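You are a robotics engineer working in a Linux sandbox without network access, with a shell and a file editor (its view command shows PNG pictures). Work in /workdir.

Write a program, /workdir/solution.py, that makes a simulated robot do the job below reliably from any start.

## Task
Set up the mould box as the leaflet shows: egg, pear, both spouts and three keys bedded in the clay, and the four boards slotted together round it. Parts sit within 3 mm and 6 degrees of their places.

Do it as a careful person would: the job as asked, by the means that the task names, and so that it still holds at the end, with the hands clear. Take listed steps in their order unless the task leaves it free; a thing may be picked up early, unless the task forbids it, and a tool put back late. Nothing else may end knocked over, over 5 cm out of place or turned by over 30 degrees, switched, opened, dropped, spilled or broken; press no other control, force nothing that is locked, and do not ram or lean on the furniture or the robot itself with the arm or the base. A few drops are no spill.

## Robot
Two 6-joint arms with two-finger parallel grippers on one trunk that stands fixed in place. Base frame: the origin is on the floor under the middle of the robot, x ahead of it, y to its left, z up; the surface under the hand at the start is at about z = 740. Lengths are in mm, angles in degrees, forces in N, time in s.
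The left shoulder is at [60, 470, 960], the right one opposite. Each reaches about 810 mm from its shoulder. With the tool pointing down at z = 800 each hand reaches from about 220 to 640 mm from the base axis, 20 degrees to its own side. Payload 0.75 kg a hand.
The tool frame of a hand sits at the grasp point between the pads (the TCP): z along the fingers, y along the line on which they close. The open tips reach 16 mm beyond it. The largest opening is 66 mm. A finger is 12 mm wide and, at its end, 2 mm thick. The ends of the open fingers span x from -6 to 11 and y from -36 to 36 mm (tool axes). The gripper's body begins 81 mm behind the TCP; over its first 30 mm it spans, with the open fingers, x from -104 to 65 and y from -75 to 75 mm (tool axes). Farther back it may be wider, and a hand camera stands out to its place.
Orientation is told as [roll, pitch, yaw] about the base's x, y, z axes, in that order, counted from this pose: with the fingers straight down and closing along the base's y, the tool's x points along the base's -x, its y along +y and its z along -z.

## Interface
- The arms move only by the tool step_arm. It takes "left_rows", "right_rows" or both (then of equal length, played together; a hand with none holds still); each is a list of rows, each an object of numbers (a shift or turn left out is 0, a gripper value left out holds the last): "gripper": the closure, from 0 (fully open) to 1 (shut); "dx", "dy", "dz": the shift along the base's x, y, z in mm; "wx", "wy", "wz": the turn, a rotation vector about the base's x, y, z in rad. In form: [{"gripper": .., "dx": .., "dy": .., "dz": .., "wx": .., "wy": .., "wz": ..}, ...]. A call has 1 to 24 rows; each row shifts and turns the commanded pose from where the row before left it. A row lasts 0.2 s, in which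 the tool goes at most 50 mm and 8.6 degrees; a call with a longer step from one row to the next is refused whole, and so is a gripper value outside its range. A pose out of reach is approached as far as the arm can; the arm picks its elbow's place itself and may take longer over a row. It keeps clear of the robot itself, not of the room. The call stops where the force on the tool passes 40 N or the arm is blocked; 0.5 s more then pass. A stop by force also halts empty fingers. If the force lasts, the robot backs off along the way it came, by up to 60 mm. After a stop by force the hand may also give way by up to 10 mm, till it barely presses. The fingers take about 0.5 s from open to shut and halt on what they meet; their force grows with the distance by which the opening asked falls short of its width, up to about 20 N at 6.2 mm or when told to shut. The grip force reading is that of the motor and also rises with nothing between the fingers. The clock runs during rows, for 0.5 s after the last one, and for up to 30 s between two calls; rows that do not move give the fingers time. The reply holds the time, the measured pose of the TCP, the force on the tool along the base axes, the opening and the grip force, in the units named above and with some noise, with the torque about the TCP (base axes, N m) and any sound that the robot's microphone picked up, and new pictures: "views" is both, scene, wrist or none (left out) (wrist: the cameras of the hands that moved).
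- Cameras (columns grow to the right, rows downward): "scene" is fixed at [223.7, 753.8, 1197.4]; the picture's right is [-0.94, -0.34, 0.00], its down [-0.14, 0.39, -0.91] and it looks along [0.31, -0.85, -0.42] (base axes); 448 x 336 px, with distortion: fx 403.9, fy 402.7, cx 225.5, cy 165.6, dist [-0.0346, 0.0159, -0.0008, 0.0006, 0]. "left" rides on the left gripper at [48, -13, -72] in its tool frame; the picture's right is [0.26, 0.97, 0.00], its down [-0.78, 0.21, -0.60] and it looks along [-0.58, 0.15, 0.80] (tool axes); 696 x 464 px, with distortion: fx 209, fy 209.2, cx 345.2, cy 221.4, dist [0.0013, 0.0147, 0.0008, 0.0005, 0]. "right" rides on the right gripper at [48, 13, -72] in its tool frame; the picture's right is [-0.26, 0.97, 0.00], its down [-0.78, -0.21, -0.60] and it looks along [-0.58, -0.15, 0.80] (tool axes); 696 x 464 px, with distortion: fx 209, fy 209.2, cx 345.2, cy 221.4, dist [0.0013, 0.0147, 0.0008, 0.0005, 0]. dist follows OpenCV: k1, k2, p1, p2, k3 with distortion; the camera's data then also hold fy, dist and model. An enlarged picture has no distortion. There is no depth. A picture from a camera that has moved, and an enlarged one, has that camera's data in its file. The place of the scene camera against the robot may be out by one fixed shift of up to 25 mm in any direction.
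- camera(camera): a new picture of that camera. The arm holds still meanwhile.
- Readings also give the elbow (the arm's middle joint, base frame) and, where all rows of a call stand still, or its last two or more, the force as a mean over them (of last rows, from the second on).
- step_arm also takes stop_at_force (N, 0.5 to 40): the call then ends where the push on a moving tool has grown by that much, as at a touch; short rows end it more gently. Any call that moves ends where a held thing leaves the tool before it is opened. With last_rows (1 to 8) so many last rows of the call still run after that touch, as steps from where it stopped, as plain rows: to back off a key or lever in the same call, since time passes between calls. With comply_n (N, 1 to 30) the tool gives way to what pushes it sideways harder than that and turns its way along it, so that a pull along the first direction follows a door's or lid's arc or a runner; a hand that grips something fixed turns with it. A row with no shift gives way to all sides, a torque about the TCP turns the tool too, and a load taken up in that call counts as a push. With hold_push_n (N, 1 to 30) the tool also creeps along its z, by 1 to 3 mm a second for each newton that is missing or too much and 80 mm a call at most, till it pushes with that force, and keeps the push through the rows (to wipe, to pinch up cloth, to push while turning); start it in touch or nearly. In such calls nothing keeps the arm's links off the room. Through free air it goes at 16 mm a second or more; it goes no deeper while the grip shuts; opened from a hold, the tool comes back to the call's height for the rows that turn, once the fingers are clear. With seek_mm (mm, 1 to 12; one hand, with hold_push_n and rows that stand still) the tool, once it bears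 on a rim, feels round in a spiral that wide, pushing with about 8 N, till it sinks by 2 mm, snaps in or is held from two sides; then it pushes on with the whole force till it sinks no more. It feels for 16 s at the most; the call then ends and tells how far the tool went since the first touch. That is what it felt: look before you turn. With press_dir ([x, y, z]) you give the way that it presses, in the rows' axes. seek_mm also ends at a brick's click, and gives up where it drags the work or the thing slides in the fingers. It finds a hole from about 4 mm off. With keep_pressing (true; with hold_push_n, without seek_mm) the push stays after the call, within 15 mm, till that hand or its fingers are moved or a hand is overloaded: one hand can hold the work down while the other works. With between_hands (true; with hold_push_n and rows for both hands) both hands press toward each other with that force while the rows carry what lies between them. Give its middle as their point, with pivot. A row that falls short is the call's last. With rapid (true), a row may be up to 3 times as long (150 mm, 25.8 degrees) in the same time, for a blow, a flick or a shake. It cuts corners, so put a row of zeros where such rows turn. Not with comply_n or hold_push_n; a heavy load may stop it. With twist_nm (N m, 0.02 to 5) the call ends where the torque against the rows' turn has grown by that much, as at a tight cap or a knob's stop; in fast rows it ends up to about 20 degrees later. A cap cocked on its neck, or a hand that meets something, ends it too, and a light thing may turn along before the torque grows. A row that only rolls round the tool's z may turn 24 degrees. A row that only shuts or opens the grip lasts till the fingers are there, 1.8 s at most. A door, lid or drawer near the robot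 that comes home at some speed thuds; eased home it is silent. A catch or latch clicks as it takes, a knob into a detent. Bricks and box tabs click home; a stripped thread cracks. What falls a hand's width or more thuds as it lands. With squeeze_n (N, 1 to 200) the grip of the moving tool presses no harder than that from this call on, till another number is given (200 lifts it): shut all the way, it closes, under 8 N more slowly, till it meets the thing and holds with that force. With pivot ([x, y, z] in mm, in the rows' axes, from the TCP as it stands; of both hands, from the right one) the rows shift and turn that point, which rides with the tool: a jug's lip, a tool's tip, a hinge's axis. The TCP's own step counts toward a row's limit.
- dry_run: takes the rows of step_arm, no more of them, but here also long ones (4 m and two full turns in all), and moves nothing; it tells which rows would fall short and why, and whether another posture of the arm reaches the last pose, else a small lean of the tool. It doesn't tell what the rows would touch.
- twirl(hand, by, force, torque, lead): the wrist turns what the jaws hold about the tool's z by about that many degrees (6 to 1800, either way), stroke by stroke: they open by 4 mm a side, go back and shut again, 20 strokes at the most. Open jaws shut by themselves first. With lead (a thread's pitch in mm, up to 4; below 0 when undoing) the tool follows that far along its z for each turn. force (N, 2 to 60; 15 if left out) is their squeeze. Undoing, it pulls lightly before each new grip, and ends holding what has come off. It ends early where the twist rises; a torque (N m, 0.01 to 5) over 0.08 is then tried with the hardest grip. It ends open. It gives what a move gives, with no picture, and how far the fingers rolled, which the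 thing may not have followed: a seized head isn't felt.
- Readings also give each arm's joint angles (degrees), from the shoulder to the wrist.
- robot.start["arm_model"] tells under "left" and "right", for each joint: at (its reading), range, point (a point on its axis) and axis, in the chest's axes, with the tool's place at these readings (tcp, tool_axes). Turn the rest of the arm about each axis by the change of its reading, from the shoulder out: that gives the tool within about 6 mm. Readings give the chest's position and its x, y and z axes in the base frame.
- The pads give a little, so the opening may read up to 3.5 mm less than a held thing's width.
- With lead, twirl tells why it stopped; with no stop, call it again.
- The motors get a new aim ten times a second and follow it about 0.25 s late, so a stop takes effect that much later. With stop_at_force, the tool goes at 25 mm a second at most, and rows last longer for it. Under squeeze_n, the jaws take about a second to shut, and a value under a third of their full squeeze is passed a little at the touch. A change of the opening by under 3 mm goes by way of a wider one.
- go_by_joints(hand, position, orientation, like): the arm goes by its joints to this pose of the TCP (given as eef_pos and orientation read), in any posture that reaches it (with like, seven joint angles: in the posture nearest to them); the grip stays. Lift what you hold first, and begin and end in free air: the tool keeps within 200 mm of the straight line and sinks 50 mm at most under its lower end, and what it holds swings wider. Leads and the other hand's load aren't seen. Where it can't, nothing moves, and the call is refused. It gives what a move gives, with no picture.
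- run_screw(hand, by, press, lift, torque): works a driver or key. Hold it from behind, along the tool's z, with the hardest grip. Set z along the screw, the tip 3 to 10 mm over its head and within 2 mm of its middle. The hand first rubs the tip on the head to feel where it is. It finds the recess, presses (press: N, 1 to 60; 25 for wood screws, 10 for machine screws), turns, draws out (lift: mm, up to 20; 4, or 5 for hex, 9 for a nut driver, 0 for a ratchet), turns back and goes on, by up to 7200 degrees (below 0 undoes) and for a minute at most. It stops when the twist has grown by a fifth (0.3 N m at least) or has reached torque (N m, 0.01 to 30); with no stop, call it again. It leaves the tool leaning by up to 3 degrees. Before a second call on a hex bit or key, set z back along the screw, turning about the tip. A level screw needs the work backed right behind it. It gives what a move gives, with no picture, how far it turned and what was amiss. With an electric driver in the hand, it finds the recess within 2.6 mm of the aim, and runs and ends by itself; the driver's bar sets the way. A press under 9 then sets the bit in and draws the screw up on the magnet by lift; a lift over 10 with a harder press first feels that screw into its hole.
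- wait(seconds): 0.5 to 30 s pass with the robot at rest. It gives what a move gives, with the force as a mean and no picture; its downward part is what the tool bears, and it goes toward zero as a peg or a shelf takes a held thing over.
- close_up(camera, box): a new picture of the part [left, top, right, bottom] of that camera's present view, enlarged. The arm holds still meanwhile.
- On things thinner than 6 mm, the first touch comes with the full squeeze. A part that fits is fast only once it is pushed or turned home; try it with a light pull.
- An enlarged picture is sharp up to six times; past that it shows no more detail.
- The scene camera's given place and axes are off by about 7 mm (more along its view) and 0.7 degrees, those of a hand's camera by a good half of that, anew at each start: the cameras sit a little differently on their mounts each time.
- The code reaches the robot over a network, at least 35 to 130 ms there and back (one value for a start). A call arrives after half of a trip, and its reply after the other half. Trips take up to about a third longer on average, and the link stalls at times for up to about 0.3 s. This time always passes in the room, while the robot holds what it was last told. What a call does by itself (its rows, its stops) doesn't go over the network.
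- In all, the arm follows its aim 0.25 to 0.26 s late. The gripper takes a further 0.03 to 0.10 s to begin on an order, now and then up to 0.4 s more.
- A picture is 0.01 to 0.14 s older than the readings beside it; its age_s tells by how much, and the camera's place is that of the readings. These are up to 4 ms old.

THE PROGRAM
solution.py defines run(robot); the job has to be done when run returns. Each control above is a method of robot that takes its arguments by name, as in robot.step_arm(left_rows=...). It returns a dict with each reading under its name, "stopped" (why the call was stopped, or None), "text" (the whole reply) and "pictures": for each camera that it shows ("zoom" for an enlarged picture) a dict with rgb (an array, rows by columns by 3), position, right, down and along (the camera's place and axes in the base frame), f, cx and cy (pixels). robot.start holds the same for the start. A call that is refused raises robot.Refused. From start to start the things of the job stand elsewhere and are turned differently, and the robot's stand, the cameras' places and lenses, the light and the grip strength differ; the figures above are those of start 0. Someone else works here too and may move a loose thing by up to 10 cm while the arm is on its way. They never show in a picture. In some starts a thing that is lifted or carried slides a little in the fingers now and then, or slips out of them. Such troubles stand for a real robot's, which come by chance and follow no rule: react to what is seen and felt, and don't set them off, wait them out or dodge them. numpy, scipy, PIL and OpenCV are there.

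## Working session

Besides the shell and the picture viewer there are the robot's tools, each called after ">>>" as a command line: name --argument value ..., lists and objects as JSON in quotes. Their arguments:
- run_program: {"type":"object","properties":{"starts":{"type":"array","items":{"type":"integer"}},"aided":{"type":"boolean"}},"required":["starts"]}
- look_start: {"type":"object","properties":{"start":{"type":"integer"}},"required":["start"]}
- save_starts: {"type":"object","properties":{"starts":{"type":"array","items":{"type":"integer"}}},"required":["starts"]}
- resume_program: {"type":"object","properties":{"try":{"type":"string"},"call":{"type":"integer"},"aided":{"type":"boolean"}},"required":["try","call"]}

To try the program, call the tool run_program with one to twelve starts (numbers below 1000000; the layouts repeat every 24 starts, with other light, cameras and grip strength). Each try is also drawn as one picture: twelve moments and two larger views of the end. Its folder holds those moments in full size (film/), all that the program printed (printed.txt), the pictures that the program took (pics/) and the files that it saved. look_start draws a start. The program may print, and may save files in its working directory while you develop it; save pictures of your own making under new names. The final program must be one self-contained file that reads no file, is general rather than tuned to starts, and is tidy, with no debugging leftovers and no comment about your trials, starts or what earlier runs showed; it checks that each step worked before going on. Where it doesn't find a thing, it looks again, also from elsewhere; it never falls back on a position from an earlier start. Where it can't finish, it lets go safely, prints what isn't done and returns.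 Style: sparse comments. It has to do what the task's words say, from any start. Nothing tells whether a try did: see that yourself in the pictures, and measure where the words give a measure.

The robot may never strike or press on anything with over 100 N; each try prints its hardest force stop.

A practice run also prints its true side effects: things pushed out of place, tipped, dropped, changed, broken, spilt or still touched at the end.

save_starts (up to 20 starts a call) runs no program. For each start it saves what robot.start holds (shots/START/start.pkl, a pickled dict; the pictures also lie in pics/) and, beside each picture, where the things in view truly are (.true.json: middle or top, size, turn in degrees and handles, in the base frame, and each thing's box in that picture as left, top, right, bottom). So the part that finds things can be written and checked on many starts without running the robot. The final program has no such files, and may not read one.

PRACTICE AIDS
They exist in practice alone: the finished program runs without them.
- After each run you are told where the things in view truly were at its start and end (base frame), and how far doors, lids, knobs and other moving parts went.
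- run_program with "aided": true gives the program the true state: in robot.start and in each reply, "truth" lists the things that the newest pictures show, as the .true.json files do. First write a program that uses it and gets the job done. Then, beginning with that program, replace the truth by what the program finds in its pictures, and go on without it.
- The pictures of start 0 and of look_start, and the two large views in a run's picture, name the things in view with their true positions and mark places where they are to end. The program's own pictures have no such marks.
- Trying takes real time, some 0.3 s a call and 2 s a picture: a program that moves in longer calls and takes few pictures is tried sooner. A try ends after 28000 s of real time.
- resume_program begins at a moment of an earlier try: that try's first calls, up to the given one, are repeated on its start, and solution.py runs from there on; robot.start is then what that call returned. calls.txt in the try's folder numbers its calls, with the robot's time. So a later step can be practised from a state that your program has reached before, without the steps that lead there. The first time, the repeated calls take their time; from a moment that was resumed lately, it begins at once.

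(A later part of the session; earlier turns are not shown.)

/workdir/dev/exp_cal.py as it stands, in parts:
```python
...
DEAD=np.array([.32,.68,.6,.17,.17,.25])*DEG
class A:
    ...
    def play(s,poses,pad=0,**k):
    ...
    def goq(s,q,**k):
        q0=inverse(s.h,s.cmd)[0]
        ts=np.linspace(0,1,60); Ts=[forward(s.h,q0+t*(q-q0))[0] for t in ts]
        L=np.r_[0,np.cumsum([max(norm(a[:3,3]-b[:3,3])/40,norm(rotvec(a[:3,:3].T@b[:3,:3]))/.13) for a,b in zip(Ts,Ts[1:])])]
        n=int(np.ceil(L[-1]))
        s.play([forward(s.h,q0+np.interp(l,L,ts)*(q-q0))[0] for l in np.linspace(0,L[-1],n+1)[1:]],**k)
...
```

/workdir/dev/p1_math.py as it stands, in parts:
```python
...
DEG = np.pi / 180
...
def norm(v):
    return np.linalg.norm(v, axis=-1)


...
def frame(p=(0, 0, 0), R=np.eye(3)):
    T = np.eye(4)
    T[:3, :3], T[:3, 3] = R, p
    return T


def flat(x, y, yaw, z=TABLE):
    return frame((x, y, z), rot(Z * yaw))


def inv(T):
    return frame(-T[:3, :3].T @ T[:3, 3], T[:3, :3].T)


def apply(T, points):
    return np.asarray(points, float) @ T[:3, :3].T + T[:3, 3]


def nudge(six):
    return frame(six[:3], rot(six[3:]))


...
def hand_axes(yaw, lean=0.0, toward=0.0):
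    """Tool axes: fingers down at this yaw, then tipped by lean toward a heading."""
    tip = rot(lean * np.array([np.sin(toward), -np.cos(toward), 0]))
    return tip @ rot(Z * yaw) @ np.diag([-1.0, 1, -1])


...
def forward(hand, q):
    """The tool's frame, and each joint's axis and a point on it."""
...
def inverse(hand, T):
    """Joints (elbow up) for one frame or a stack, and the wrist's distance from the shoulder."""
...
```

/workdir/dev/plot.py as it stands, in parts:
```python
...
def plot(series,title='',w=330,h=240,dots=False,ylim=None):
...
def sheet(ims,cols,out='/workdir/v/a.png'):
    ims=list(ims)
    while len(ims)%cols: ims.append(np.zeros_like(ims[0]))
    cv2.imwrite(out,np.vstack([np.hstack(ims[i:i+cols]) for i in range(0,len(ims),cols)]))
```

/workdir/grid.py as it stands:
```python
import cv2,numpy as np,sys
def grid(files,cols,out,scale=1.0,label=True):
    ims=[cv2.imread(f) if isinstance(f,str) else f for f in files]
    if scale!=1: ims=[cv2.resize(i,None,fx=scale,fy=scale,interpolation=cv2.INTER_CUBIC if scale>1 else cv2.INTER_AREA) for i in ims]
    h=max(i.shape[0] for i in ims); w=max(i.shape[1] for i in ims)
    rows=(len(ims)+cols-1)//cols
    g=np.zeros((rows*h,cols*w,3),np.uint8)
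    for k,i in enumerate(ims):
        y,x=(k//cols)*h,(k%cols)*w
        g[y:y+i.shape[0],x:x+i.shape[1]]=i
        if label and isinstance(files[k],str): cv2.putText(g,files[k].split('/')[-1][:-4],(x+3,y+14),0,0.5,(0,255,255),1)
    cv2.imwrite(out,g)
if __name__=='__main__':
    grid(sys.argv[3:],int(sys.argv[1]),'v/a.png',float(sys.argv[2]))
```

>>> run_program --starts '[8,1,15]' --aided true

```text
start 8: the program ran to its end; ended at 482 s after 385 calls; force stops 0; side effects: none; picture: runs/009_start8/film.png
truly, at the start (base frame, mm): mould board middle [348.0, 45.0, 763.0], turned 102.0 degrees; clay egg middle [421.0, -189.0, 759.0], turned 116.0 degrees; pouring spout middle [526.0, -199.0, 774.0], turned -86.0 degrees; clay pear middle [621.0, -312.0, 757.0], turned -121.0 degrees; pouring spout middle [534.0, -309.0, 774.0], turned -86.0 degrees; mould key middle [688.0, -228.0, 753.0], turned -16.0 degrees; mould key middle [673.0, -184.0, 753.0], turned 137.0 degrees; mould key middle [376.0, -135.0, 753.0], turned -153.0 degrees; long board middle [576.0, 296.0, 788.0], turned -127.0 degrees; short board middle [613.0, 269.0, 788.0], turned -127.0 degrees; long board middle [650.0, 241.0, 788.0], turned -127.0 degrees; short board middle [687.0, 214.0, 788.0], turned -127.0 degrees
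truly, at the end (base frame, mm): mould board middle [348.0, 45.0, 763.0], turned 102.0 degrees; clay egg middle [421.0, -189.0, 759.0], turned 116.0 degrees; pouring spout middle [526.0, -199.0, 774.0], turned -86.0 degrees; clay pear middle [621.0, -312.0, 757.0], turned -121.0 degrees; pouring spout middle [534.0, -309.0, 774.0], turned -86.0 degrees; mould key middle [688.0, -228.0, 753.0], turned -16.0 degrees; mould key middle [673.0, -184.0, 753.0], turned 137.0 degrees; mould key middle [376.0, -135.0, 753.0], turned -153.0 degrees; long board middle [576.0, 296.0, 788.0], turned -127.0 degrees; short board middle [613.0, 269.0, 788.0], turned -127.0 degrees; long board middle [650.0, 241.0, 788.0], turned -127.0 degrees; short board middle [687.0, 214.0, 788.0], turned -127.0 degrees
sync 4.2 None [ 0.1  1.  -0.7] [-0.3  0.1  0.1]
sync 7.5 None [-0.7  0.9 -0.5] [-0.2  0.1  0.1]
settle [4.7, 0.7, 1.8, 0.7, 0.4]
settle [7.8, 1.3, 1.4, 1.2, 2.2, 1.5, 1.8, 1.2, 1.0, 1.7]
settle [4.1, 0.9, 3.9, 2.5, 1.2, 1.5, 4.3, 2.9, 1.8, 1.3]
settle [11.1, 3.2, 0.4]
settle [12.4, 2.8, 2.9, 1.2, 0.5]
settle [5.3, 1.8, 1.5, 1.3, 0.9, 1.4, 0.9, 0.5, 1.0, 1.1]
settle [12.5, 4.2, 1.3, 1.6, 1.7, 0.9, 0.8, 0.5, 2.1, 0.6]
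settle [8.2, 1.7, 1.3, 0.8, 0.5, 1.7, 1.7, 1.3, 1.0, 1.9]
settle [11.9, 3.4, 3.1, 2.3, 1.2, 1.5, 1.6, 1.7, 2.0, 2.0]
settle [5.3, 1.2, 3.4, 1.4, 0.3]
settle [2.8, 0.7, 1.1, 1.2, 0.9, 0.7, 1.9, 0.8, 0.9, 0.3]
settle [3.5, 1.5, 3.4, 3.2, 2.4, 0.3]
settle [10.5, 2.4, 7.6, 1.6, 2.0, 2.2, 2.2, 0.9, 1.3, 0.9]
settle [10.7, 3.0, 1.1, 1.2, 0.8, 2.9, 2.6, 0.8, 1.8, 0.7]
settle [11.9, 6.3, 2.8, 2.4, 2.0, 5.7, 1.6, 0.7, 1.1, 0.3]
settle [14.8, 3.3, 0.9, 1.7, 1.0, 1.1, 1.3, 1.5, 0.5, 2.3]
settle [11.9, 7.1, 0.7, 1.0, 2.5, 4.1, 2.9, 0.8, 1.8, 1.2]
settle [4.2, 2.1, 1.4, 1.1, 0.9, 2.2, 1.9, 1.9, 0.7, 0.8]
settle [13.3, 4.9, 3.9, 2.7, 0.4]
settle [10.4, 5.2, 1.0, 0.8, 1.5, 1.4, 1.4, 1.5, 5.0, 3.8]
settle [5.0, 1.7, 2.3, 0.9, 0.6, 1.7, 1.6, 2.3, 2.0, 0.5]
settle [13.0, 2.0, 3.2, 2.3, 1.9, 3.7, 1.9, 3.8, 2.3, 5.6]
settle [3.8, 1.2, 2.7, 1.0, 0.7, 0.9, 0.7, 1.1, 1.5, 1.5]
settle [6.5, 0.8, 3.2, 2.2, 1.0, 0.8, 1.5, 1.6, 0.7, 0.7]
settle [12.0, 5.3, 2.2, 1.8, 2.0, 0.7, 1.3, 1.1, 1.1, 0.7]
settle [12.2, 3.2, 4.6, 1.6, 2.1, 1.6, 1.1, 1.0, 2.3, 2.3]
settle [11.6, 2.1, 1.0, 1.2, 1.2, 1.2, 1.7, 2.7, 3.0, 1.2]
settle [11.9, 3.3, 2.9, 1.9, 1.1, 1.5, 2.4, 2.2, 1.3, 0.2]

start 1: the program ran to its end; ended at 506 s after 396 calls; force stops 0; side effects: none; picture: runs/009_start1/film.png
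truly, at the start (base frame, mm): mould board middle [552.0, -1.0, 763.0], turned 10.0 degrees; clay egg middle [383.0, -418.0, 759.0], turned -84.0 degrees; pouring spout middle [473.0, -239.0, 774.0], turned -98.0 degrees; clay pear middle [332.0, -150.0, 757.0], turned -146.0 degrees; pouring spout middle [457.0, -348.0, 774.0], turned -98.0 degrees; mould key middle [523.0, -458.0, 753.0], turned 113.0 degrees; mould key middle [552.0, -399.0, 753.0], turned 125.0 degrees; mould key middle [670.0, -228.0, 753.0], turned 128.0 degrees; long board middle [313.0, 254.0, 788.0], turned -98.0 degrees; short board middle [359.0, 248.0, 788.0], turned -98.0 degrees; long board middle [404.0, 242.0, 788.0], turned -98.0 degrees; short board middle [450.0, 235.0, 788.0], turned -98.0 degrees; board rack middle [381.0, 245.0, 754.0], turned -98.0 degrees; model rest middle [456.0, -262.0, 755.0], turned -98.0 degrees; key block middle [555.0, -235.0, 748.0], turned -90.0 degrees
truly, at the end (base frame, mm): mould board middle [552.0, -1.0, 763.0], turned 10.0 degrees; clay egg middle [383.0, -418.0, 759.0], turned -84.0 degrees; pouring spout middle [473.0, -239.0, 774.0], turned -98.0 degrees; clay pear middle [332.0, -150.0, 757.0], turned -146.0 degrees; pouring spout middle [457.0, -348.0, 774.0], turned -98.0 degrees; mould key middle [523.0, -458.0, 753.0], turned 113.0 degrees; mould key middle [552.0, -399.0, 753.0], turned 125.0 degrees; mould key middle [670.0, -228.0, 753.0], turned 128.0 degrees; long board middle [313.0, 254.0, 788.0], turned -98.0 degrees; short board middle [359.0, 248.0, 788.0], turned -98.0 degrees; long board middle [404.0, 242.0, 788.0], turned -98.0 degrees; short board middle [450.0, 235.0, 788.0], turned -98.0 degrees; board rack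 middle [381.0, 245.0, 754.0], turned -98.0 degrees; model rest middle [456.0, -262.0, 755.0], turned -98.0 degrees
sync 4.2 None [-0.1  0.7 -0.5] [-0.1  0.4  0.2]
sync 7.5 None [-0.3 -0.2 -0.9] [ 0.3  0.4 -0. ]
settle [15.0, 2.3, 2.0, 3.7, 1.4, 3.1, 2.5, 2.0, 2.5, 2.1]
settle [5.9, 0.4]
settle [14.8, 7.7, 2.1, 5.5, 2.7, 0.8, 1.6, 4.6, 2.2, 0.7]
settle [14.5, 2.2, 3.2, 3.3, 2.0, 0.8, 0.8, 0.6, 2.2, 1.9]
settle [12.6, 3.2, 1.8, 1.8, 5.0, 1.8, 1.6, 1.5, 1.2, 2.4]
settle [12.1, 6.6, 1.2, 5.0, 9.4, 6.6, 3.4, 4.6, 0.6, 1.5]
settle [14.0, 3.9, 4.4, 3.5, 1.6, 1.6, 4.0, 5.7, 1.3, 2.6]
settle [14.4, 4.6, 3.5, 1.7, 1.8, 2.7, 2.1, 2.3, 3.0, 3.0]
settle [15.0, 6.6, 1.6, 0.7, 0.6, 0.7, 0.8, 0.8, 1.2, 0.6]
settle [13.6, 3.4, 7.2, 2.2, 2.9, 3.1, 2.5, 1.0, 0.7, 1.2]
settle [4.8, 0.9, 2.1, 2.4, 1.4, 1.4, 0.8, 0.7, 1.4, 2.3]
settle [15.8, 4.6, 1.3, 1.0, 0.6, 0.7, 1.0, 0.5]
settle [13.2, 3.2, 1.2, 1.2, 2.0, 0.4]
settle [14.0, 4.0, 4.2, 1.3, 2.3, 1.8, 2.2, 0.8, 0.7, 1.5]
settle [14.2, 8.0, 2.3, 1.5, 0.6, 0.3]
settle [12.5, 9.6, 1.7, 0.5, 2.4, 3.6, 1.5, 0.8, 0.2]
settle [14.3, 6.6, 1.6, 1.1, 1.7, 1.7, 1.4, 1.6, 1.0, 1.5]
settle [14.1, 2.5, 1.9, 1.0, 2.0, 1.3, 2.3, 1.4, 0.9, 2.4]
settle [14.2, 8.4, 1.3, 2.2, 5.8, 4.3, 1.7, 2.1, 1.6, 0.6]
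settle [14.0, 6.8, 1.5, 2.2, 2.0, 1.4, 2.3, 1.9, 1.4, 1.7]
settle [15.8, 6.2, 0.8, 1.6, 2.8, 2.8, 2.5, 2.3, 1.8, 1.2]
settle [14.8, 9.0, 0.9, 0.6, 1.2, 1.5, 1.2, 1.4, 5.0, 1.6]
settle [11.5, 2.7, 6.0, 3.2, 4.0, 3.6, 4.5, 2.2, 0.9, 1.9]
settle [14.9, 2.6, 2.5, 2.8, 2.4, 2.9, 0.5, 1.3, 0.3]
settle [13.1, 9.4, 6.9, 1.5, 2.5, 3.6, 2.8, 2.4, 1.2, 1.4]
settle [11.8, 1.5, 1.3, 1.9, 3.3, 0.7, 1.3, 1.4, 2.5, 1.6]
settle [14.3, 6.0, 3.4, 2.6, 2.1, 5.0, 3.3, 1.4, 1.7, 1.2]
settle [14.4, 5.9, 2.8, 0.9, 3.4, 4.9, 1.6, 5.7, 1.0, 2.3]

start 15: the program ran to its end; ended at 415 s after 318 calls; force stops 0; side effects: none; picture: runs/009_start15/film.png
truly, at the start (base frame, mm): mould board middle [432.0, -28.0, 763.0], turned 89.0 degrees; clay egg middle [404.0, -392.0, 759.0], turned -27.0 degrees; pouring spout middle [465.0, -297.0, 774.0], turned -79.0 degrees; clay pear middle [677.0, -341.0, 757.0], turned -175.0 degrees; pouring spout middle [485.0, -405.0, 774.0], turned -79.0 degrees; mould key middle [653.0, -155.0, 753.0], turned -47.0 degrees; mould key middle [556.0, -183.0, 753.0], turned -166.0 degrees; mould key middle [641.0, -443.0, 753.0], turned -102.0 degrees; long board middle [390.0, 223.0, 788.0], turned -94.0 degrees; short board middle [436.0, 220.0, 788.0], turned -94.0 degrees; long board middle [482.0, 217.0, 788.0], turned -94.0 degrees; short board middle [528.0, 214.0, 788.0], turned -94.0 degrees; model rest middle [456.0, -324.0, 755.0], turned -79.0 degrees; key block middle [605.0, -285.0, 748.0], turned -90.0 degrees; board rack middle [459.0, 219.0, 754.0], turned -94.0 degrees
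truly, at the end (base frame, mm): mould board middle [432.0, -28.0, 763.0], turned 89.0 degrees; clay egg middle [404.0, -392.0, 759.0], turned -27.0 degrees; pouring spout middle [465.0, -297.0, 774.0], turned -79.0 degrees; clay pear middle [677.0, -341.0, 757.0], turned -175.0 degrees; pouring spout middle [485.0, -405.0, 774.0], turned -79.0 degrees; mould key middle [653.0, -155.0, 753.0], turned -47.0 degrees; mould key middle [556.0, -183.0, 753.0], turned -166.0 degrees; mould key middle [641.0, -443.0, 753.0], turned -102.0 degrees; long board middle [390.0, 223.0, 788.0], turned -94.0 degrees; short board middle [436.0, 220.0, 788.0], turned -94.0 degrees; long board middle [482.0, 217.0, 788.0], turned -94.0 degrees; short board middle [528.0, 214.0, 788.0], turned -94.0 degrees; model rest middle [456.0, -324.0, 755.0], turned -79.0 degrees
sync 4.4 None [ 0.1  0.6 -0.7] [-0.3  0.4  0. ]
sync 7.3 None [-0.3 -0.4 -1.7] [0.1 0.6 0.1]
settle [5.2, 1.3, 3.6, 2.1, 1.8, 1.0, 0.5]
settle [6.1, 2.5, 0.9, 1.2, 1.4, 1.5, 0.8, 2.4, 2.3, 0.6]
settle [5.7, 1.8, 3.5, 4.1, 1.3, 2.1, 1.6, 0.7, 1.3, 0.7]
settle [5.6, 2.5, 2.3, 4.6, 2.6, 2.4, 0.9, 0.1]
settle [10.1, 5.0, 0.9, 1.6, 1.9, 1.3, 1.1, 1.3, 1.8, 1.6]
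settle [12.1, 1.6, 0.7, 4.8, 2.3, 0.5]
settle [14.6, 2.0, 0.3]
settle [6.2, 1.7, 2.3, 0.4]
settle [10.2, 1.3, 1.1, 0.5, 0.4]
settle [14.3, 1.8, 0.3]
settle [14.0, 3.6, 2.1, 2.7, 2.6, 1.3, 1.8, 2.1, 1.0, 0.3]
settle [16.2, 2.4, 0.7, 5.2, 3.3, 3.2, 7.5, 1.9, 6.2, 6.1]
settle [11.7, 2.0, 1.7, 1.1, 0.6, 1.1, 1.0, 0.5]
settle [11.3, 4.1, 1.7, 0.9, 0.7, 0.8, 1.6, 1.6, 3.3, 2.0]
settle [13.5, 3.4, 4.2, 3.2, 1.1, 0.5]
settle [3.1, 2.1, 0.9, 1.0, 0.3]
settle [5.9, 2.3, 1.7, 0.4]
settle [5.6, 1.9, 1.9, 0.5]
settle [10.5, 2.3, 0.4]
settle [10.6, 2.2, 0.6, 1.3, 1.9, 1.1, 0.6, 0.2]
settle [6.1, 1.0, 1.0, 2.8, 0.7, 1.1, 1.2, 0.9, 2.8, 2.9]
settle [8.3, 4.6, 2.9, 3.0, 2.4, 2.3, 0.8, 1.0, 1.4, 0.8]
settle [11.1, 0.3]
settle [12.6, 4.8, 1.3, 1.2, 1.6, 1.5, 2.8, 1.7, 1.6, 0.4]
settle [5.2, 3.9, 0.4]
settle [8.6, 3.2, 1.3, 0.4]
settle [13.9, 1.7, 0.9, 1.4, 2.3, 4.5, 4.0, 2.7, 1.9, 1.8]
settle [10.2, 5.6, 2.4, 1.5, 2.0, 2.0, 1.1, 3.6, 2.2, 0.7]
```

```bash
cd /workdir; python3 - <<'E'
import sys; sys.path.insert(0,'dev')
from p1_math import *
import pickle
np.set_printoptions(precision=2,suppress=True,linewidth=190)
log=pickle.load(open('runs/009_start1/log.pkl','rb'))
mv=[l for l in log if l[0]=='move']
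prev=None
for k,(_,h,cmd,q,sl,t,F) in enumerate(mv):
    qc,span=inverse(h,cmd)
    if prev is not None and 46<k<78: print('%5.1f %3.0f'%(t,span),'dc',(qc-prev[0])/DEG,'dq',(q-prev[1])/DEG,'c-q',(qc-q)/DEG,F)
    prev=(qc,q)
E
```

```text
 84.0 542 dc [-0.34 -1.33 -1.21 -0.36  0.37 -0.34] dq [-0.27  0.01 -1.44 -0.19  0.5  -0.7 ] c-q [-0.22 -1.54 -1.19 -0.59 -0.05  0.03] [-0.3, 0.4, -2.5]
 85.0 542 dc [ 0.49 -0.2   0.   -0.2  -0.35  0.37] dq [-0.02 -0.01 -0.57 -0.06 -0.11  0.04] c-q [ 0.29 -1.73 -0.62 -0.73 -0.29  0.36] [4.3, -2.4, -0.8]
 86.0 539 dc [ 0.12 -0.17  1.03 -0.14 -0.26  0.28] dq [ 0.2  -0.34  1.27 -0.7  -0.74  0.87] c-q [ 0.21 -1.56 -0.86 -0.17  0.19 -0.22] [6.0, -3.6, -0.3]
 87.1 543 dc [-0.53  1.13 -1.6   0.45  0.37 -0.46] dq [-0.02  0.08 -1.33  0.38  0.62 -0.29] c-q [-0.29 -0.51 -1.13 -0.1  -0.06 -0.4 ] [-4.6, 2.7, -0.5]
 88.0 540 dc [-0.08  0.17  1.57  0.13 -0.23 -0.21] dq [-0.13  0.01  0.93  0.24 -0.26 -0.11] c-q [-0.24 -0.34 -0.5  -0.21 -0.03 -0.5 ] [0.9, 0.1, 1.3]
 89.1 541 dc [ 0.53  0.04 -0.78 -0.27  0.25 -0.12] dq [ 0.14 -0.01  0.05 -0.32  0.1  -0.21] c-q [ 0.15 -0.29 -1.33 -0.16  0.13 -0.41] [-4.9, 2.6, -0.8]
 90.1 542 dc [-0.46  0.05 -0.29  0.25  0.   -0.  ] dq [-0.04  0.13 -0.22  0.01  0.11 -0.01] c-q [-0.27 -0.37 -1.4   0.08  0.02 -0.4 ] [-3.5, 2.2, -0.1]
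 91.1 542 dc [ 0.   -1.15 -0.1   0.18 -0.25 -0.  ] dq [-0.16 -0.07 -0.04  0.33 -0.36 -0.08] c-q [-0.11 -1.45 -1.46 -0.07  0.13 -0.32] [-1.0, -0.2, -0.5]
 92.1 542 dc [ 0.47  0.   -0.07 -0.26  0.25  0.41] dq [ 0.02  0.08 -0.58 -0.02  0.52  0.08] c-q [ 0.34 -1.53 -0.95 -0.31 -0.14  0.  ] [-2.4, 0.4, -2.1]
 93.1 540 dc [ 0.11 -0.17  1.01 -0.08 -0.25  0.  ] dq [ 0.02 -0.08  0.53  0.01 -0.41  0.01] c-q [ 0.44 -1.62 -0.48 -0.39  0.02 -0.01] [5.2, -1.9, -0.1]
 95.0 478 dc [ -0.32 -27.22  22.01  36.02  22.31   0.07] dq [ -0.07 -27.7   21.56  35.26  22.39  -0.07] c-q [ 0.19 -1.15 -0.03  0.37 -0.07  0.12] [3.4, -2.2, 1.4]
 97.2 478 dc [-12.38   0.    -0.    -0.     0.    39.87] dq [-12.31   0.14   0.19   0.46  -0.03  39.19] c-q [ 0.11 -1.29 -0.22 -0.09 -0.04  0.8 ] [2.4, -1.7, 0.8]
 99.2 588 dc [  0.    39.73 -47.69  -6.68  -1.14   0.  ] dq [  0.43  38.59 -46.25  -6.56  -1.55   1.21] c-q [-0.32 -0.15 -1.66 -0.21  0.37 -0.4 ] [-5.7, 5.5, -0.7]
100.2 589 dc [-0.27 -1.29 -1.41 -0.18  0.6  -0.77] dq [-0.24  0.09 -0.97 -0.29  0.3  -0.75] c-q [-0.36 -1.53 -2.11 -0.11  0.67 -0.42] [0.4, 0.1, -3.5]
101.2 590 dc [-0.07 -0.21 -0.59  0.26  0.09  0.31] dq [-0.15  0.11 -1.47  0.11  0.47 -0.04] c-q [-0.28 -1.84 -1.23  0.04  0.29 -0.07] [-0.4, 1.1, -3.1]
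102.2 588 dc [ 0.53 -0.3   1.68 -0.   -0.34  0.33] dq [ 0.02 -0.36  1.56  0.27 -0.45  0.05] c-q [ 0.23 -1.79 -1.11 -0.22  0.4   0.22] [-0.1, -0.3, -1.7]
103.5 590 dc [ 0.08 -0.   -1.69 -0.26 -0.    0.29] dq [ 0.12 -0.1  -2.12 -0.31  0.13  0.46] c-q [ 0.2  -1.68 -0.68 -0.16  0.27  0.04] [3.2, -4.3, 0.1]
104.5 587 dc [-0.53  1.11  2.16 -0.   -0.07 -0.38] dq [ 0.03  0.06  2.54 -0.25 -0.39 -0.04] c-q [-0.37 -0.63 -1.07  0.09  0.58 -0.3 ] [2.9, -2.5, 0.8]
105.5 590 dc [-0.09  0.17 -2.05  0.25  0.28  0.  ] dq [-0.2   0.29 -2.27  0.29  1.03 -0.04] c-q [-0.26 -0.75 -0.85  0.05 -0.16 -0.26] [-5.6, 5.8, -1.5]
106.7 588 dc [ 0.53 -1.13  1.92 -0.   -0.9   0.  ] dq [ 0.03  0.03  1.4   0.06 -1.03 -0.02] c-q [ 0.24 -1.92 -0.32 -0.01 -0.04 -0.24] [5.0, -4.0, 0.7]
107.8 589 dc [ 0.08 -0.23 -1.31 -0.25  0.55  0.  ] dq [ 0.05 -0.13 -0.51 -0.07  0.45 -0.02] c-q [ 0.27 -2.02 -1.12 -0.19  0.06 -0.22] [0.4, 0.5, -2.5]
108.8 588 dc [ 0.   -0.12  0.82 -0.   -0.21 -0.  ] dq [ 0.02 -0.27  0.23  0.16 -0.44 -0.04] c-q [ 0.25 -1.87 -0.53 -0.35  0.3  -0.18] [6.6, -6.1, 1.9]
109.8 589 dc [ 0.    1.14 -0.9  -0.15  0.26 -0.  ] dq [ 0.03  0.08  0.02 -0.18  0.28 -0.01] c-q [ 0.22 -0.81 -1.44 -0.31  0.27 -0.17] [-4.1, 2.7, -1.9]
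111.7 478 dc [ -0.26 -38.87  49.06   7.     0.89   0.22] dq [ -0.2  -38.23  47.7    6.42   0.98  -0.2 ] c-q [ 0.17 -1.45 -0.09  0.27  0.17  0.24] [2.6, -2.9, 1.0]
113.7 478 dc [19.15 -0.   -0.    0.    0.   64.56] dq [19.31 -0.8   0.84  0.27  0.31 64.4 ] c-q [ 0.   -0.65 -0.93 -0.   -0.13  0.41] [-2.5, 1.4, -1.6]
115.9 552 dc [  0.    36.25 -27.04 -43.65 -22.36   0.  ] dq [  0.26  35.81 -26.44 -43.08 -22.65   0.93] c-q [-0.26 -0.21 -1.53 -0.57  0.15 -0.53] [-5.5, 2.9, -0.4]
116.9 554 dc [-0.54 -1.33 -1.3  -0.49  0.42 -0.45] dq [-0.52  0.07 -1.81 -0.73  0.7  -0.7 ] c-q [-0.28 -1.62 -1.02 -0.33 -0.12 -0.28] [-1.4, 0.3, -1.0]
117.9 552 dc [ 0.46 -0.24  1.26  0.22 -0.46  0.36] dq [ 0.01  0.02  0.25  0.26 -0.3   0.07] c-q [ 0.17 -1.88 -0.02 -0.38 -0.29  0.  ] [5.9, -2.7, -0.4]
118.9 552 dc [ 0.21 -0.26  0.   -0.26 -0.21 -0.  ] dq [ 0.16 -0.08  0.27 -0.34 -0.4   0.01] c-q [ 0.22 -2.05 -0.29 -0.3  -0.1  -0.01] [7.4, -3.7, 0.3]
119.9 554 dc [ 0.08 -0.19 -0.83  0.25  0.26  0.  ] dq [ 0.14 -0.11 -0.15 -0.07  0.4   0.11] c-q [ 0.16 -2.13 -0.98  0.03 -0.24 -0.12] [-0.9, 0.6, -1.4]
120.9 554 dc [-0.53 -0.09 -0.12  0.26 -0.25  0.  ] dq [-0.2  -0.17 -0.26  0.57 -0.51 -0.1 ] c-q [-0.17 -2.05 -0.84 -0.28  0.02 -0.02] [4.2, -0.9, -1.1]
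```

```bash
cd /workdir; sed -n '1,/^def proj/p' dev/exp_cal.py | head -n -1 > dev/expA.py; cat dev/p1_math.py dev/expA.py - > solution.py <<'E'
def run(robot):
    log=[]; rng=np.random.default_rng(0); out={}
    a=A(robot,'right',log); h='right'
    try:
        for pi,T in enumerate((frame((540,-40,900),hand_axes(2.2,.5,.7)),)):
            q0=inverse(h,T)[0]; a.goq(q0,pad=2)
            def dither(c,amps,rep,pad=1):
                a.play([forward(h,c+DEAD*np.array([1,1,-1,1,1,1])*m*(-1)**i)[0] for i,m in enumerate(amps) for _ in range(rep)]+[forward(h,c)[0]],pad=pad)
            meths={'D1':(np.linspace(1,.7,6),2),'D2':(np.linspace(1.3,.5,10),2),'D3':(np.linspace(1.3,.4,20),1),'D4':(np.linspace(.8,.4,12),1),'D5':(np.linspace(.8,.4,10),2),'R':None}
            for name,m in meths.items():
                dither(inverse(h,a.cmd)[0],np.linspace(1.5,.4,10),2); c=inverse(h,a.cmd)[0]-a.q; a.slack*=0
                res=[]
                for k in range(12):
                    q=q0+rng.normal(size=6)*.25*DEG; row=[]
                    for it in range(4):
                        if m: 
                            dither(q+c,*m); c=c+.6*(q-a.q)
                        else:
                            err=q-a.q; step=np.where(abs(err)>.04*DEG,.9*err+(np.sign(err)-a.slack)*DEAD*.85,0); c0=inverse(h,a.cmd)[0]
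                            n=int(np.clip(abs(step).max()/(.12*DEG),2,20))
                            a.play([forward(h,c0+step*t)[0] for t in np.sin(np.linspace(0,np.pi/2,n+1))[1:]],pad=1)
                        row.append(np.r_[a.T[:3,3]-forward(h,q)[0][:3,3],(a.q-q)/DEG])
                    res.append(row)
                out[pi,name]=np.array(res)
    finally:
        pickle.dump(out,open('out.pkl','wb'))
E
cat > dev/an_fine.py <<'E'
import pickle,sys,numpy as np
np.set_printoptions(precision=2,suppress=True,linewidth=190)
for f in sys.argv[1:]:
    for k,v in pickle.load(open(f,'rb')).items():
        e=np.linalg.norm(v[...,:3],axis=-1)
        print(k,'rms by iter',np.sqrt((e**2).mean(0)),'max',e.max(0),'joint rms',np.sqrt((v[:,1:,3:]**2).mean((0,1))))
E
```

```text
(no output)
```

>>> run_program --starts '[1]'

```text
start 1: the program ran to its end; ended at 1201 s after 295 calls; force stops 0; side effects: none; picture: runs/010_start1/film.png
truly, at the start (base frame, mm): mould board middle [552.0, -1.0, 763.0], turned 10.0 degrees; clay egg middle [383.0, -418.0, 759.0], turned -84.0 degrees; pouring spout middle [473.0, -239.0, 774.0], turned -98.0 degrees; clay pear middle [332.0, -150.0, 757.0], turned -146.0 degrees; pouring spout middle [457.0, -348.0, 774.0], turned -98.0 degrees; mould key middle [523.0, -458.0, 753.0], turned 113.0 degrees; mould key middle [552.0, -399.0, 753.0], turned 125.0 degrees; mould key middle [670.0, -228.0, 753.0], turned 128.0 degrees; long board middle [313.0, 254.0, 788.0], turned -98.0 degrees; short board middle [359.0, 248.0, 788.0], turned -98.0 degrees; long board middle [404.0, 242.0, 788.0], turned -98.0 degrees; short board middle [450.0, 235.0, 788.0], turned -98.0 degrees; board rack middle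 [381.0, 245.0, 754.0], turned -98.0 degrees; model rest middle [456.0, -262.0, 755.0], turned -98.0 degrees; key block middle [555.0, -235.0, 748.0], turned -90.0 degrees
truly, at the end (base frame, mm): mould board middle [552.0, -1.0, 763.0], turned 10.0 degrees; clay egg middle [383.0, -418.0, 759.0], turned -84.0 degrees; pouring spout middle [473.0, -239.0, 774.0], turned -98.0 degrees; clay pear middle [332.0, -150.0, 757.0], turned -146.0 degrees; pouring spout middle [457.0, -348.0, 774.0], turned -98.0 degrees; mould key middle [523.0, -458.0, 753.0], turned 113.0 degrees; mould key middle [552.0, -399.0, 753.0], turned 125.0 degrees; mould key middle [670.0, -228.0, 753.0], turned 128.0 degrees; long board middle [313.0, 254.0, 788.0], turned -98.0 degrees; short board middle [359.0, 248.0, 788.0], turned -98.0 degrees; long board middle [404.0, 242.0, 788.0], turned -98.0 degrees; short board middle [450.0, 235.0, 788.0], turned -98.0 degrees; key block middle [555.0, -235.0, 748.0], turned -90.0 degrees; leaflet middle [814.0, 3.0, 873.0], turned -86.0 degrees; model rest middle [456.0, -262.0, 755.0], turned -98.0 degrees; board rack middle [381.0, 245.0, 754.0], turned -98.0 degrees
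```

```bash
cd /workdir; python3 dev/an_fine.py runs/010*/out.pkl
```

```text
(0, 'D1') rms by iter [3.61 2.15 2.86 2.31] max [7.82 4.27 7.1  5.04] joint rms [0.05 0.12 0.27 0.21 0.2  0.13]
(0, 'D2') rms by iter [3.01 1.9  2.1  2.31] max [5.52 3.09 3.02 4.56] joint rms [0.06 0.11 0.29 0.21 0.3  0.19]
(0, 'D3') rms by iter [4.46 2.58 1.84 1.76] max [6.65 4.91 3.93 2.7 ] joint rms [0.09 0.16 0.21 0.14 0.23 0.17]
(0, 'D4') rms by iter [5.13 3.61 2.67 2.77] max [9.57 8.59 4.79 4.9 ] joint rms [0.1  0.23 0.2  0.2  0.22 0.19]
(0, 'D5') rms by iter [3.53 2.4  1.67 1.81] max [7.05 4.92 2.79 2.62] joint rms [0.06 0.15 0.24 0.19 0.27 0.21]
(0, 'R') rms by iter [4.08 2.82 3.13 3.3 ] max [6.04 6.73 5.42 4.83] joint rms [0.07 0.16 0.5  0.21 0.43 0.21]
```

```bash
cd /workdir; cat dev/p1_math.py dev/expA.py - > solution.py <<'E'
import time
def run(robot):
    log=[]; out={}
    a=A(robot,'right',log); h='right'
    t0=time.time()
    try:
        T=frame((540,-40,900),hand_axes(2.2,.5,.7))
        q0=inverse(h,T)[0]; a.goq(q0,pad=2); c=q0.copy()
        for j in (0,1,2,4,3):
            res=[]
            c[j]+=(2 if j==2 else -2)*DEG; a.play([forward(h,c-np.eye(6)[j]*(2 if j==2 else -2)*DEG*t)[0] for t in np.linspace(.9,0,6)])
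            for k in range(40):
                c[j]+=(.05 if j==2 else -.05)*DEG; a.play([forward(h,c)[0]])
                res.append(np.r_[c/DEG,a.q/DEG,a.T[:3,3],a.last[h+'_ft_force'],a.last[h+'_moment']])
            out[j]=np.array(res)
        res=[]
        for k in range(40):
            a.play([forward(h,c)[0]])
            res.append(np.r_[c/DEG,a.q/DEG,a.T[:3,3],a.last[h+'_ft_force'],a.last[h+'_moment']])
        out[5]=np.array(res)
    finally:
        pickle.dump(out,open('out.pkl','wb')); print('real',time.time()-t0)
E
```

```text
(no output)
```

>>> run_program --starts '[1]'

```text
start 1: the program ran to its end; ended at 207 s after 246 calls; force stops 0; side effects: none; picture: runs/011_start1/film.png
truly, at the start (base frame, mm): mould board middle [552.0, -1.0, 763.0], turned 10.0 degrees; clay egg middle [383.0, -418.0, 759.0], turned -84.0 degrees; pouring spout middle [473.0, -239.0, 774.0], turned -98.0 degrees; clay pear middle [332.0, -150.0, 757.0], turned -146.0 degrees; pouring spout middle [457.0, -348.0, 774.0], turned -98.0 degrees; mould key middle [523.0, -458.0, 753.0], turned 113.0 degrees; mould key middle [552.0, -399.0, 753.0], turned 125.0 degrees; mould key middle [670.0, -228.0, 753.0], turned 128.0 degrees; long board middle [313.0, 254.0, 788.0], turned -98.0 degrees; short board middle [359.0, 248.0, 788.0], turned -98.0 degrees; long board middle [404.0, 242.0, 788.0], turned -98.0 degrees; short board middle [450.0, 235.0, 788.0], turned -98.0 degrees; board rack middle [381.0, 245.0, 754.0], turned -98.0 degrees; model rest middle [456.0, -262.0, 755.0], turned -98.0 degrees; key block middle [555.0, -235.0, 748.0], turned -90.0 degrees
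truly, at the end (base frame, mm): mould board middle [552.0, -1.0, 763.0], turned 10.0 degrees; clay egg middle [383.0, -418.0, 759.0], turned -84.0 degrees; pouring spout middle [473.0, -239.0, 774.0], turned -98.0 degrees; clay pear middle [332.0, -150.0, 757.0], turned -146.0 degrees; pouring spout middle [457.0, -348.0, 774.0], turned -98.0 degrees; mould key middle [523.0, -458.0, 753.0], turned 113.0 degrees; mould key middle [552.0, -399.0, 753.0], turned 125.0 degrees; mould key middle [670.0, -228.0, 753.0], turned 128.0 degrees; long board middle [313.0, 254.0, 788.0], turned -98.0 degrees; short board middle [359.0, 248.0, 788.0], turned -98.0 degrees; long board middle [404.0, 242.0, 788.0], turned -98.0 degrees; short board middle [450.0, 235.0, 788.0], turned -98.0 degrees; key block middle [555.0, -235.0, 748.0], turned -90.0 degrees; leaflet middle [814.0, 3.0, 873.0], turned -86.0 degrees; model rest middle [456.0, -262.0, 755.0], turned -98.0 degrees; board rack middle [381.0, 245.0, 754.0], turned -98.0 degrees
real 175.2680504322052
```

```bash
cd /workdir; python3 - <<'E'
import sys; sys.path.insert(0,'dev')
from plot import *; import pickle,glob
o=pickle.load(open(glob.glob('runs/011*/out.pkl')[0],'rb')); ims=[]
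for j,v in o.items():
    n=np.arange(len(v))
    ims.append(plot([(n,v[:,6+k]-v[0,6+k]) for k in range(6)],f'step joint {j}: q (blue,red,green,mag,orange,teal)',w=620,h=300))
sheet(ims,3)
E
```

```text
(no output)
```

View /workdir/v/a.png

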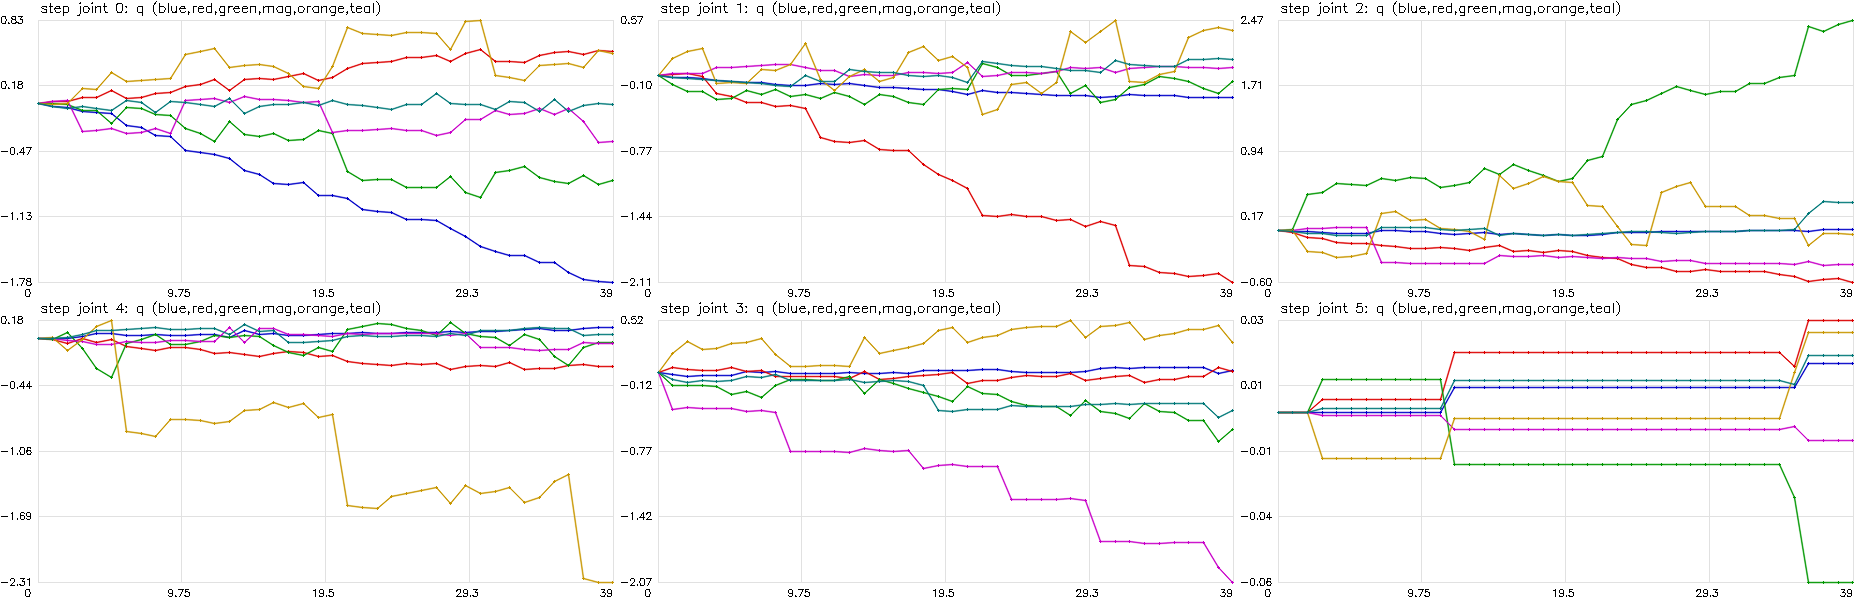

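```bash
cd /workdir; python3 - <<'E'
import sys; sys.path.insert(0,'dev')
from grid import grid; import pickle,cv2
log=pickle.load(open('runs/009_start8/log.pkl','rb'))
ms=[l for l in log if l[0]=='mould']
for k,l in enumerate(ms[:12]): print(k,l[1],l[5]['rgb'].shape,l[5]['f'],l[5]['cx'],l[5]['cy'])
grid([l[5]['rgb'][...,::-1].copy() for l in ms[:12]],4,'v/a.png',0.72,False)
E
```

```text
0 left (460, 696, 3) 466.8 431.3 509.7
1 left (460, 696, 3) 481.6 536.1 456.1
2 left (460, 696, 3) 478.0 468.1 497.1
3 left (460, 696, 3) 370.0 508.3 384.4
4 left (460, 696, 3) 444.3 368.5 462.6
5 left (460, 696, 3) 425.0 429.0 442.2
6 left (460, 696, 3) 449.3 223.1 467.0
7 left (460, 696, 3) 520.9 149.7 542.3
8 left (460, 696, 3) 434.2 328.0 452.2
9 left (460, 696, 3) 392.3 397.9 429.6
10 left (460, 696, 3) 438.9 457.8 456.4
11 left (460, 696, 3) 487.0 341.6 507.1
```

View /workdir/v/a.png

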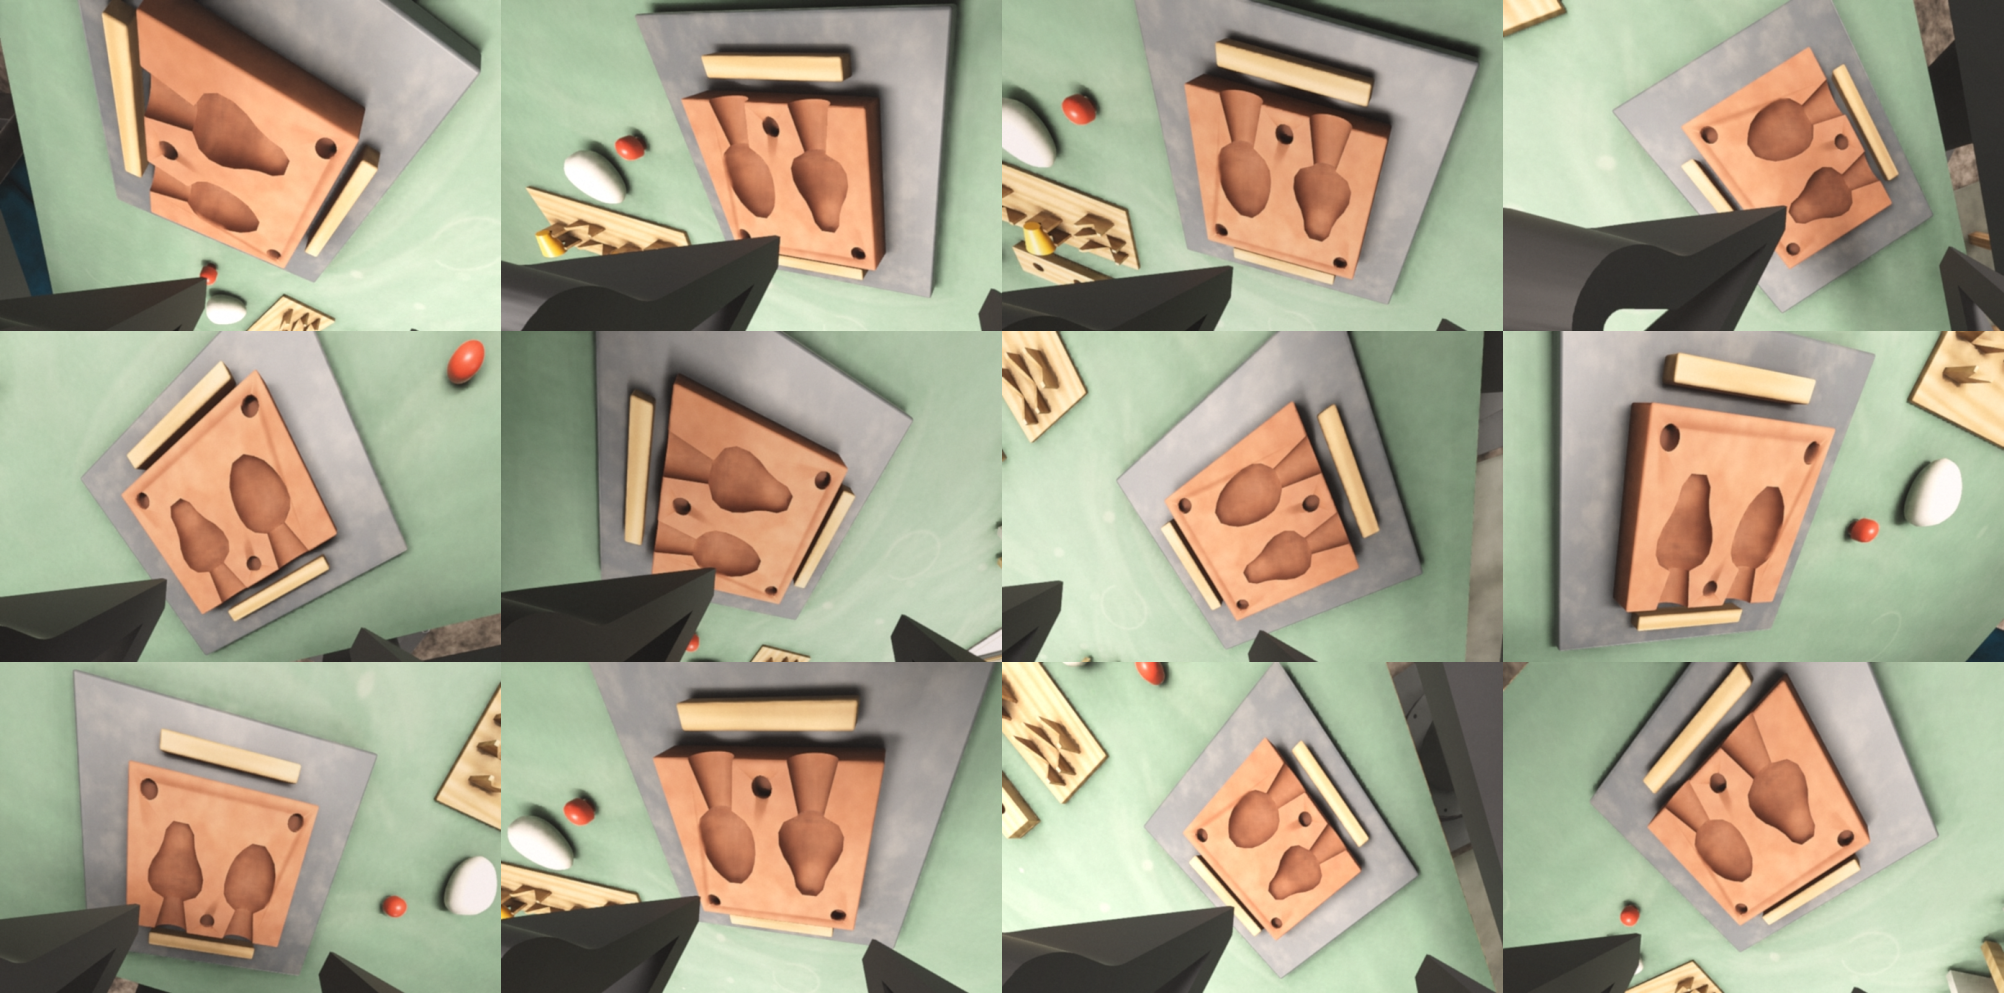

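```bash
cd /workdir; python3 - <<'E'
import sys; sys.path.insert(0,'dev')
from p1_math import *; import pickle
from scipy.optimize import least_squares
log=pickle.load(open('runs/009_start8/log.pkl','rb'))
ms=[l for l in log if l[0]=='mould']
# hand-picked corners in the overview (scale .72, tiles 501x331)
obs={6:dict(base={(-1,-1):(1116,480),(1,-1):(1227,648),(1,1):(1421,574)},clay={(-1,1):(1295,403),(-1,-1):(1165,500),(1,-1):(1238,619),(1,1):(1358,567)}),
     8:dict(base={(1,-1):(74,671),(-1,-1):(376,754),(-1,1):(299,974)},clay={(1,-1):(129,761),(-1,-1):(317,804),(-1,1):(277,947)}),
     3:dict(base={(-1,-1):(1613,110),(1,-1):(1783,313),(1,1):(1931,215)},clay={(-1,1):(1810,46),(-1,-1):(1683,124),(1,-1):(1789,268),(1,1):(1891,208)}),
     10:dict(base={(-1,-1):(1144,828),(1,-1):(1283,977),(1,1):(1417,873)},clay={(-1,1):(1269,738),(-1,-1):(1185,833),(1,-1):(1276,938),(1,1):(1361,872)}),
     4:dict(base={(1,-1):(81,479),(1,1):(207,654),(-1,1):(406,550)},clay={(1,-1):(122,495),(-1,-1):(257,371),(-1,1):(336,536),(1,1):(203,613)})}
M=flat(348,45,102*DEG); ks=list(obs)
def cam(k): p=ms[k][5]; return frame(p['position'],np.c_[p['right'],p['down'],p['along']])
def res(x):
    r=[]
    for i,k in enumerate(ks):
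        T=inv(cam(k))@M@nudge(x[3+6*i:9+6*i]); p=ms[k][5]
        for kind,d in obs[k].items():
            for (sx,sy),uv in d.items():
                P=apply(T,(sx*110,sy*100,x[2]) if kind=='base' else (sx*x[0],sy*x[1],46))
                r+=list(P[:2]/P[2]*p['f']+[p['cx'],p['cy']]-(np.array(uv)-[501*(k%4),331*(k//4)])/.72)
    return r
s=least_squares(res,np.r_[65,57,16,np.zeros(6*len(ks))]); np.set_printoptions(precision=2,suppress=True)
print(s.x[:3],np.std(s.fun)); print(s.x[3:].reshape(-1,6)*[1,1,1,57,57,57])
out=[]
for i in (0,3):
    k=ks[i];p=ms[k][5];T=inv(cam(k))@M@nudge(s.x[3+6*i:9+6*i])
    g=np.stack(np.meshgrid(np.arange(-80,80,.2),np.arange(80,-80,-.2)),-1); P=apply(T,np.concatenate([g,46+0*g[...,:1]],-1)); uv=(P[...,:2]/P[...,2:]*p['f']+[p['cx'],p['cy']]).astype(np.float32)
    im=cv2.remap(p['rgb'][...,::-1].copy(),uv[...,0],uv[...,1],cv2.INTER_CUBIC)
    for t in range(-80,80,10):
        for u in range(-80,80,10): cv2.circle(im,((t+80)*5,(80-u)*5),1,(255,0,0),-1)
        cv2.putText(im,str(t),((t+80)*5-8,12),0,.4,(0,0,0)); cv2.putText(im,str(t),(0,(80-t)*5+4),0,.4,(0,0,0))
    out.append(im)
cv2.imwrite('v/a.png',np.hstack(out))
E
```

```text
[68.23 57.89 17.46] 1.3278726156664282
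[[ 22.43   2.26 -12.41   2.54  -1.06  -0.06]
 [ 13.84  15.83  -9.73   4.27  -1.37   0.19]
 [  8.25   9.6   -6.86   3.52   0.22  -1.25]
 [ 15.86   6.8  -20.23   1.69  -0.55  -0.23]
 [ 25.41   9.03 -11.81   2.38  -2.17   0.02]]
```

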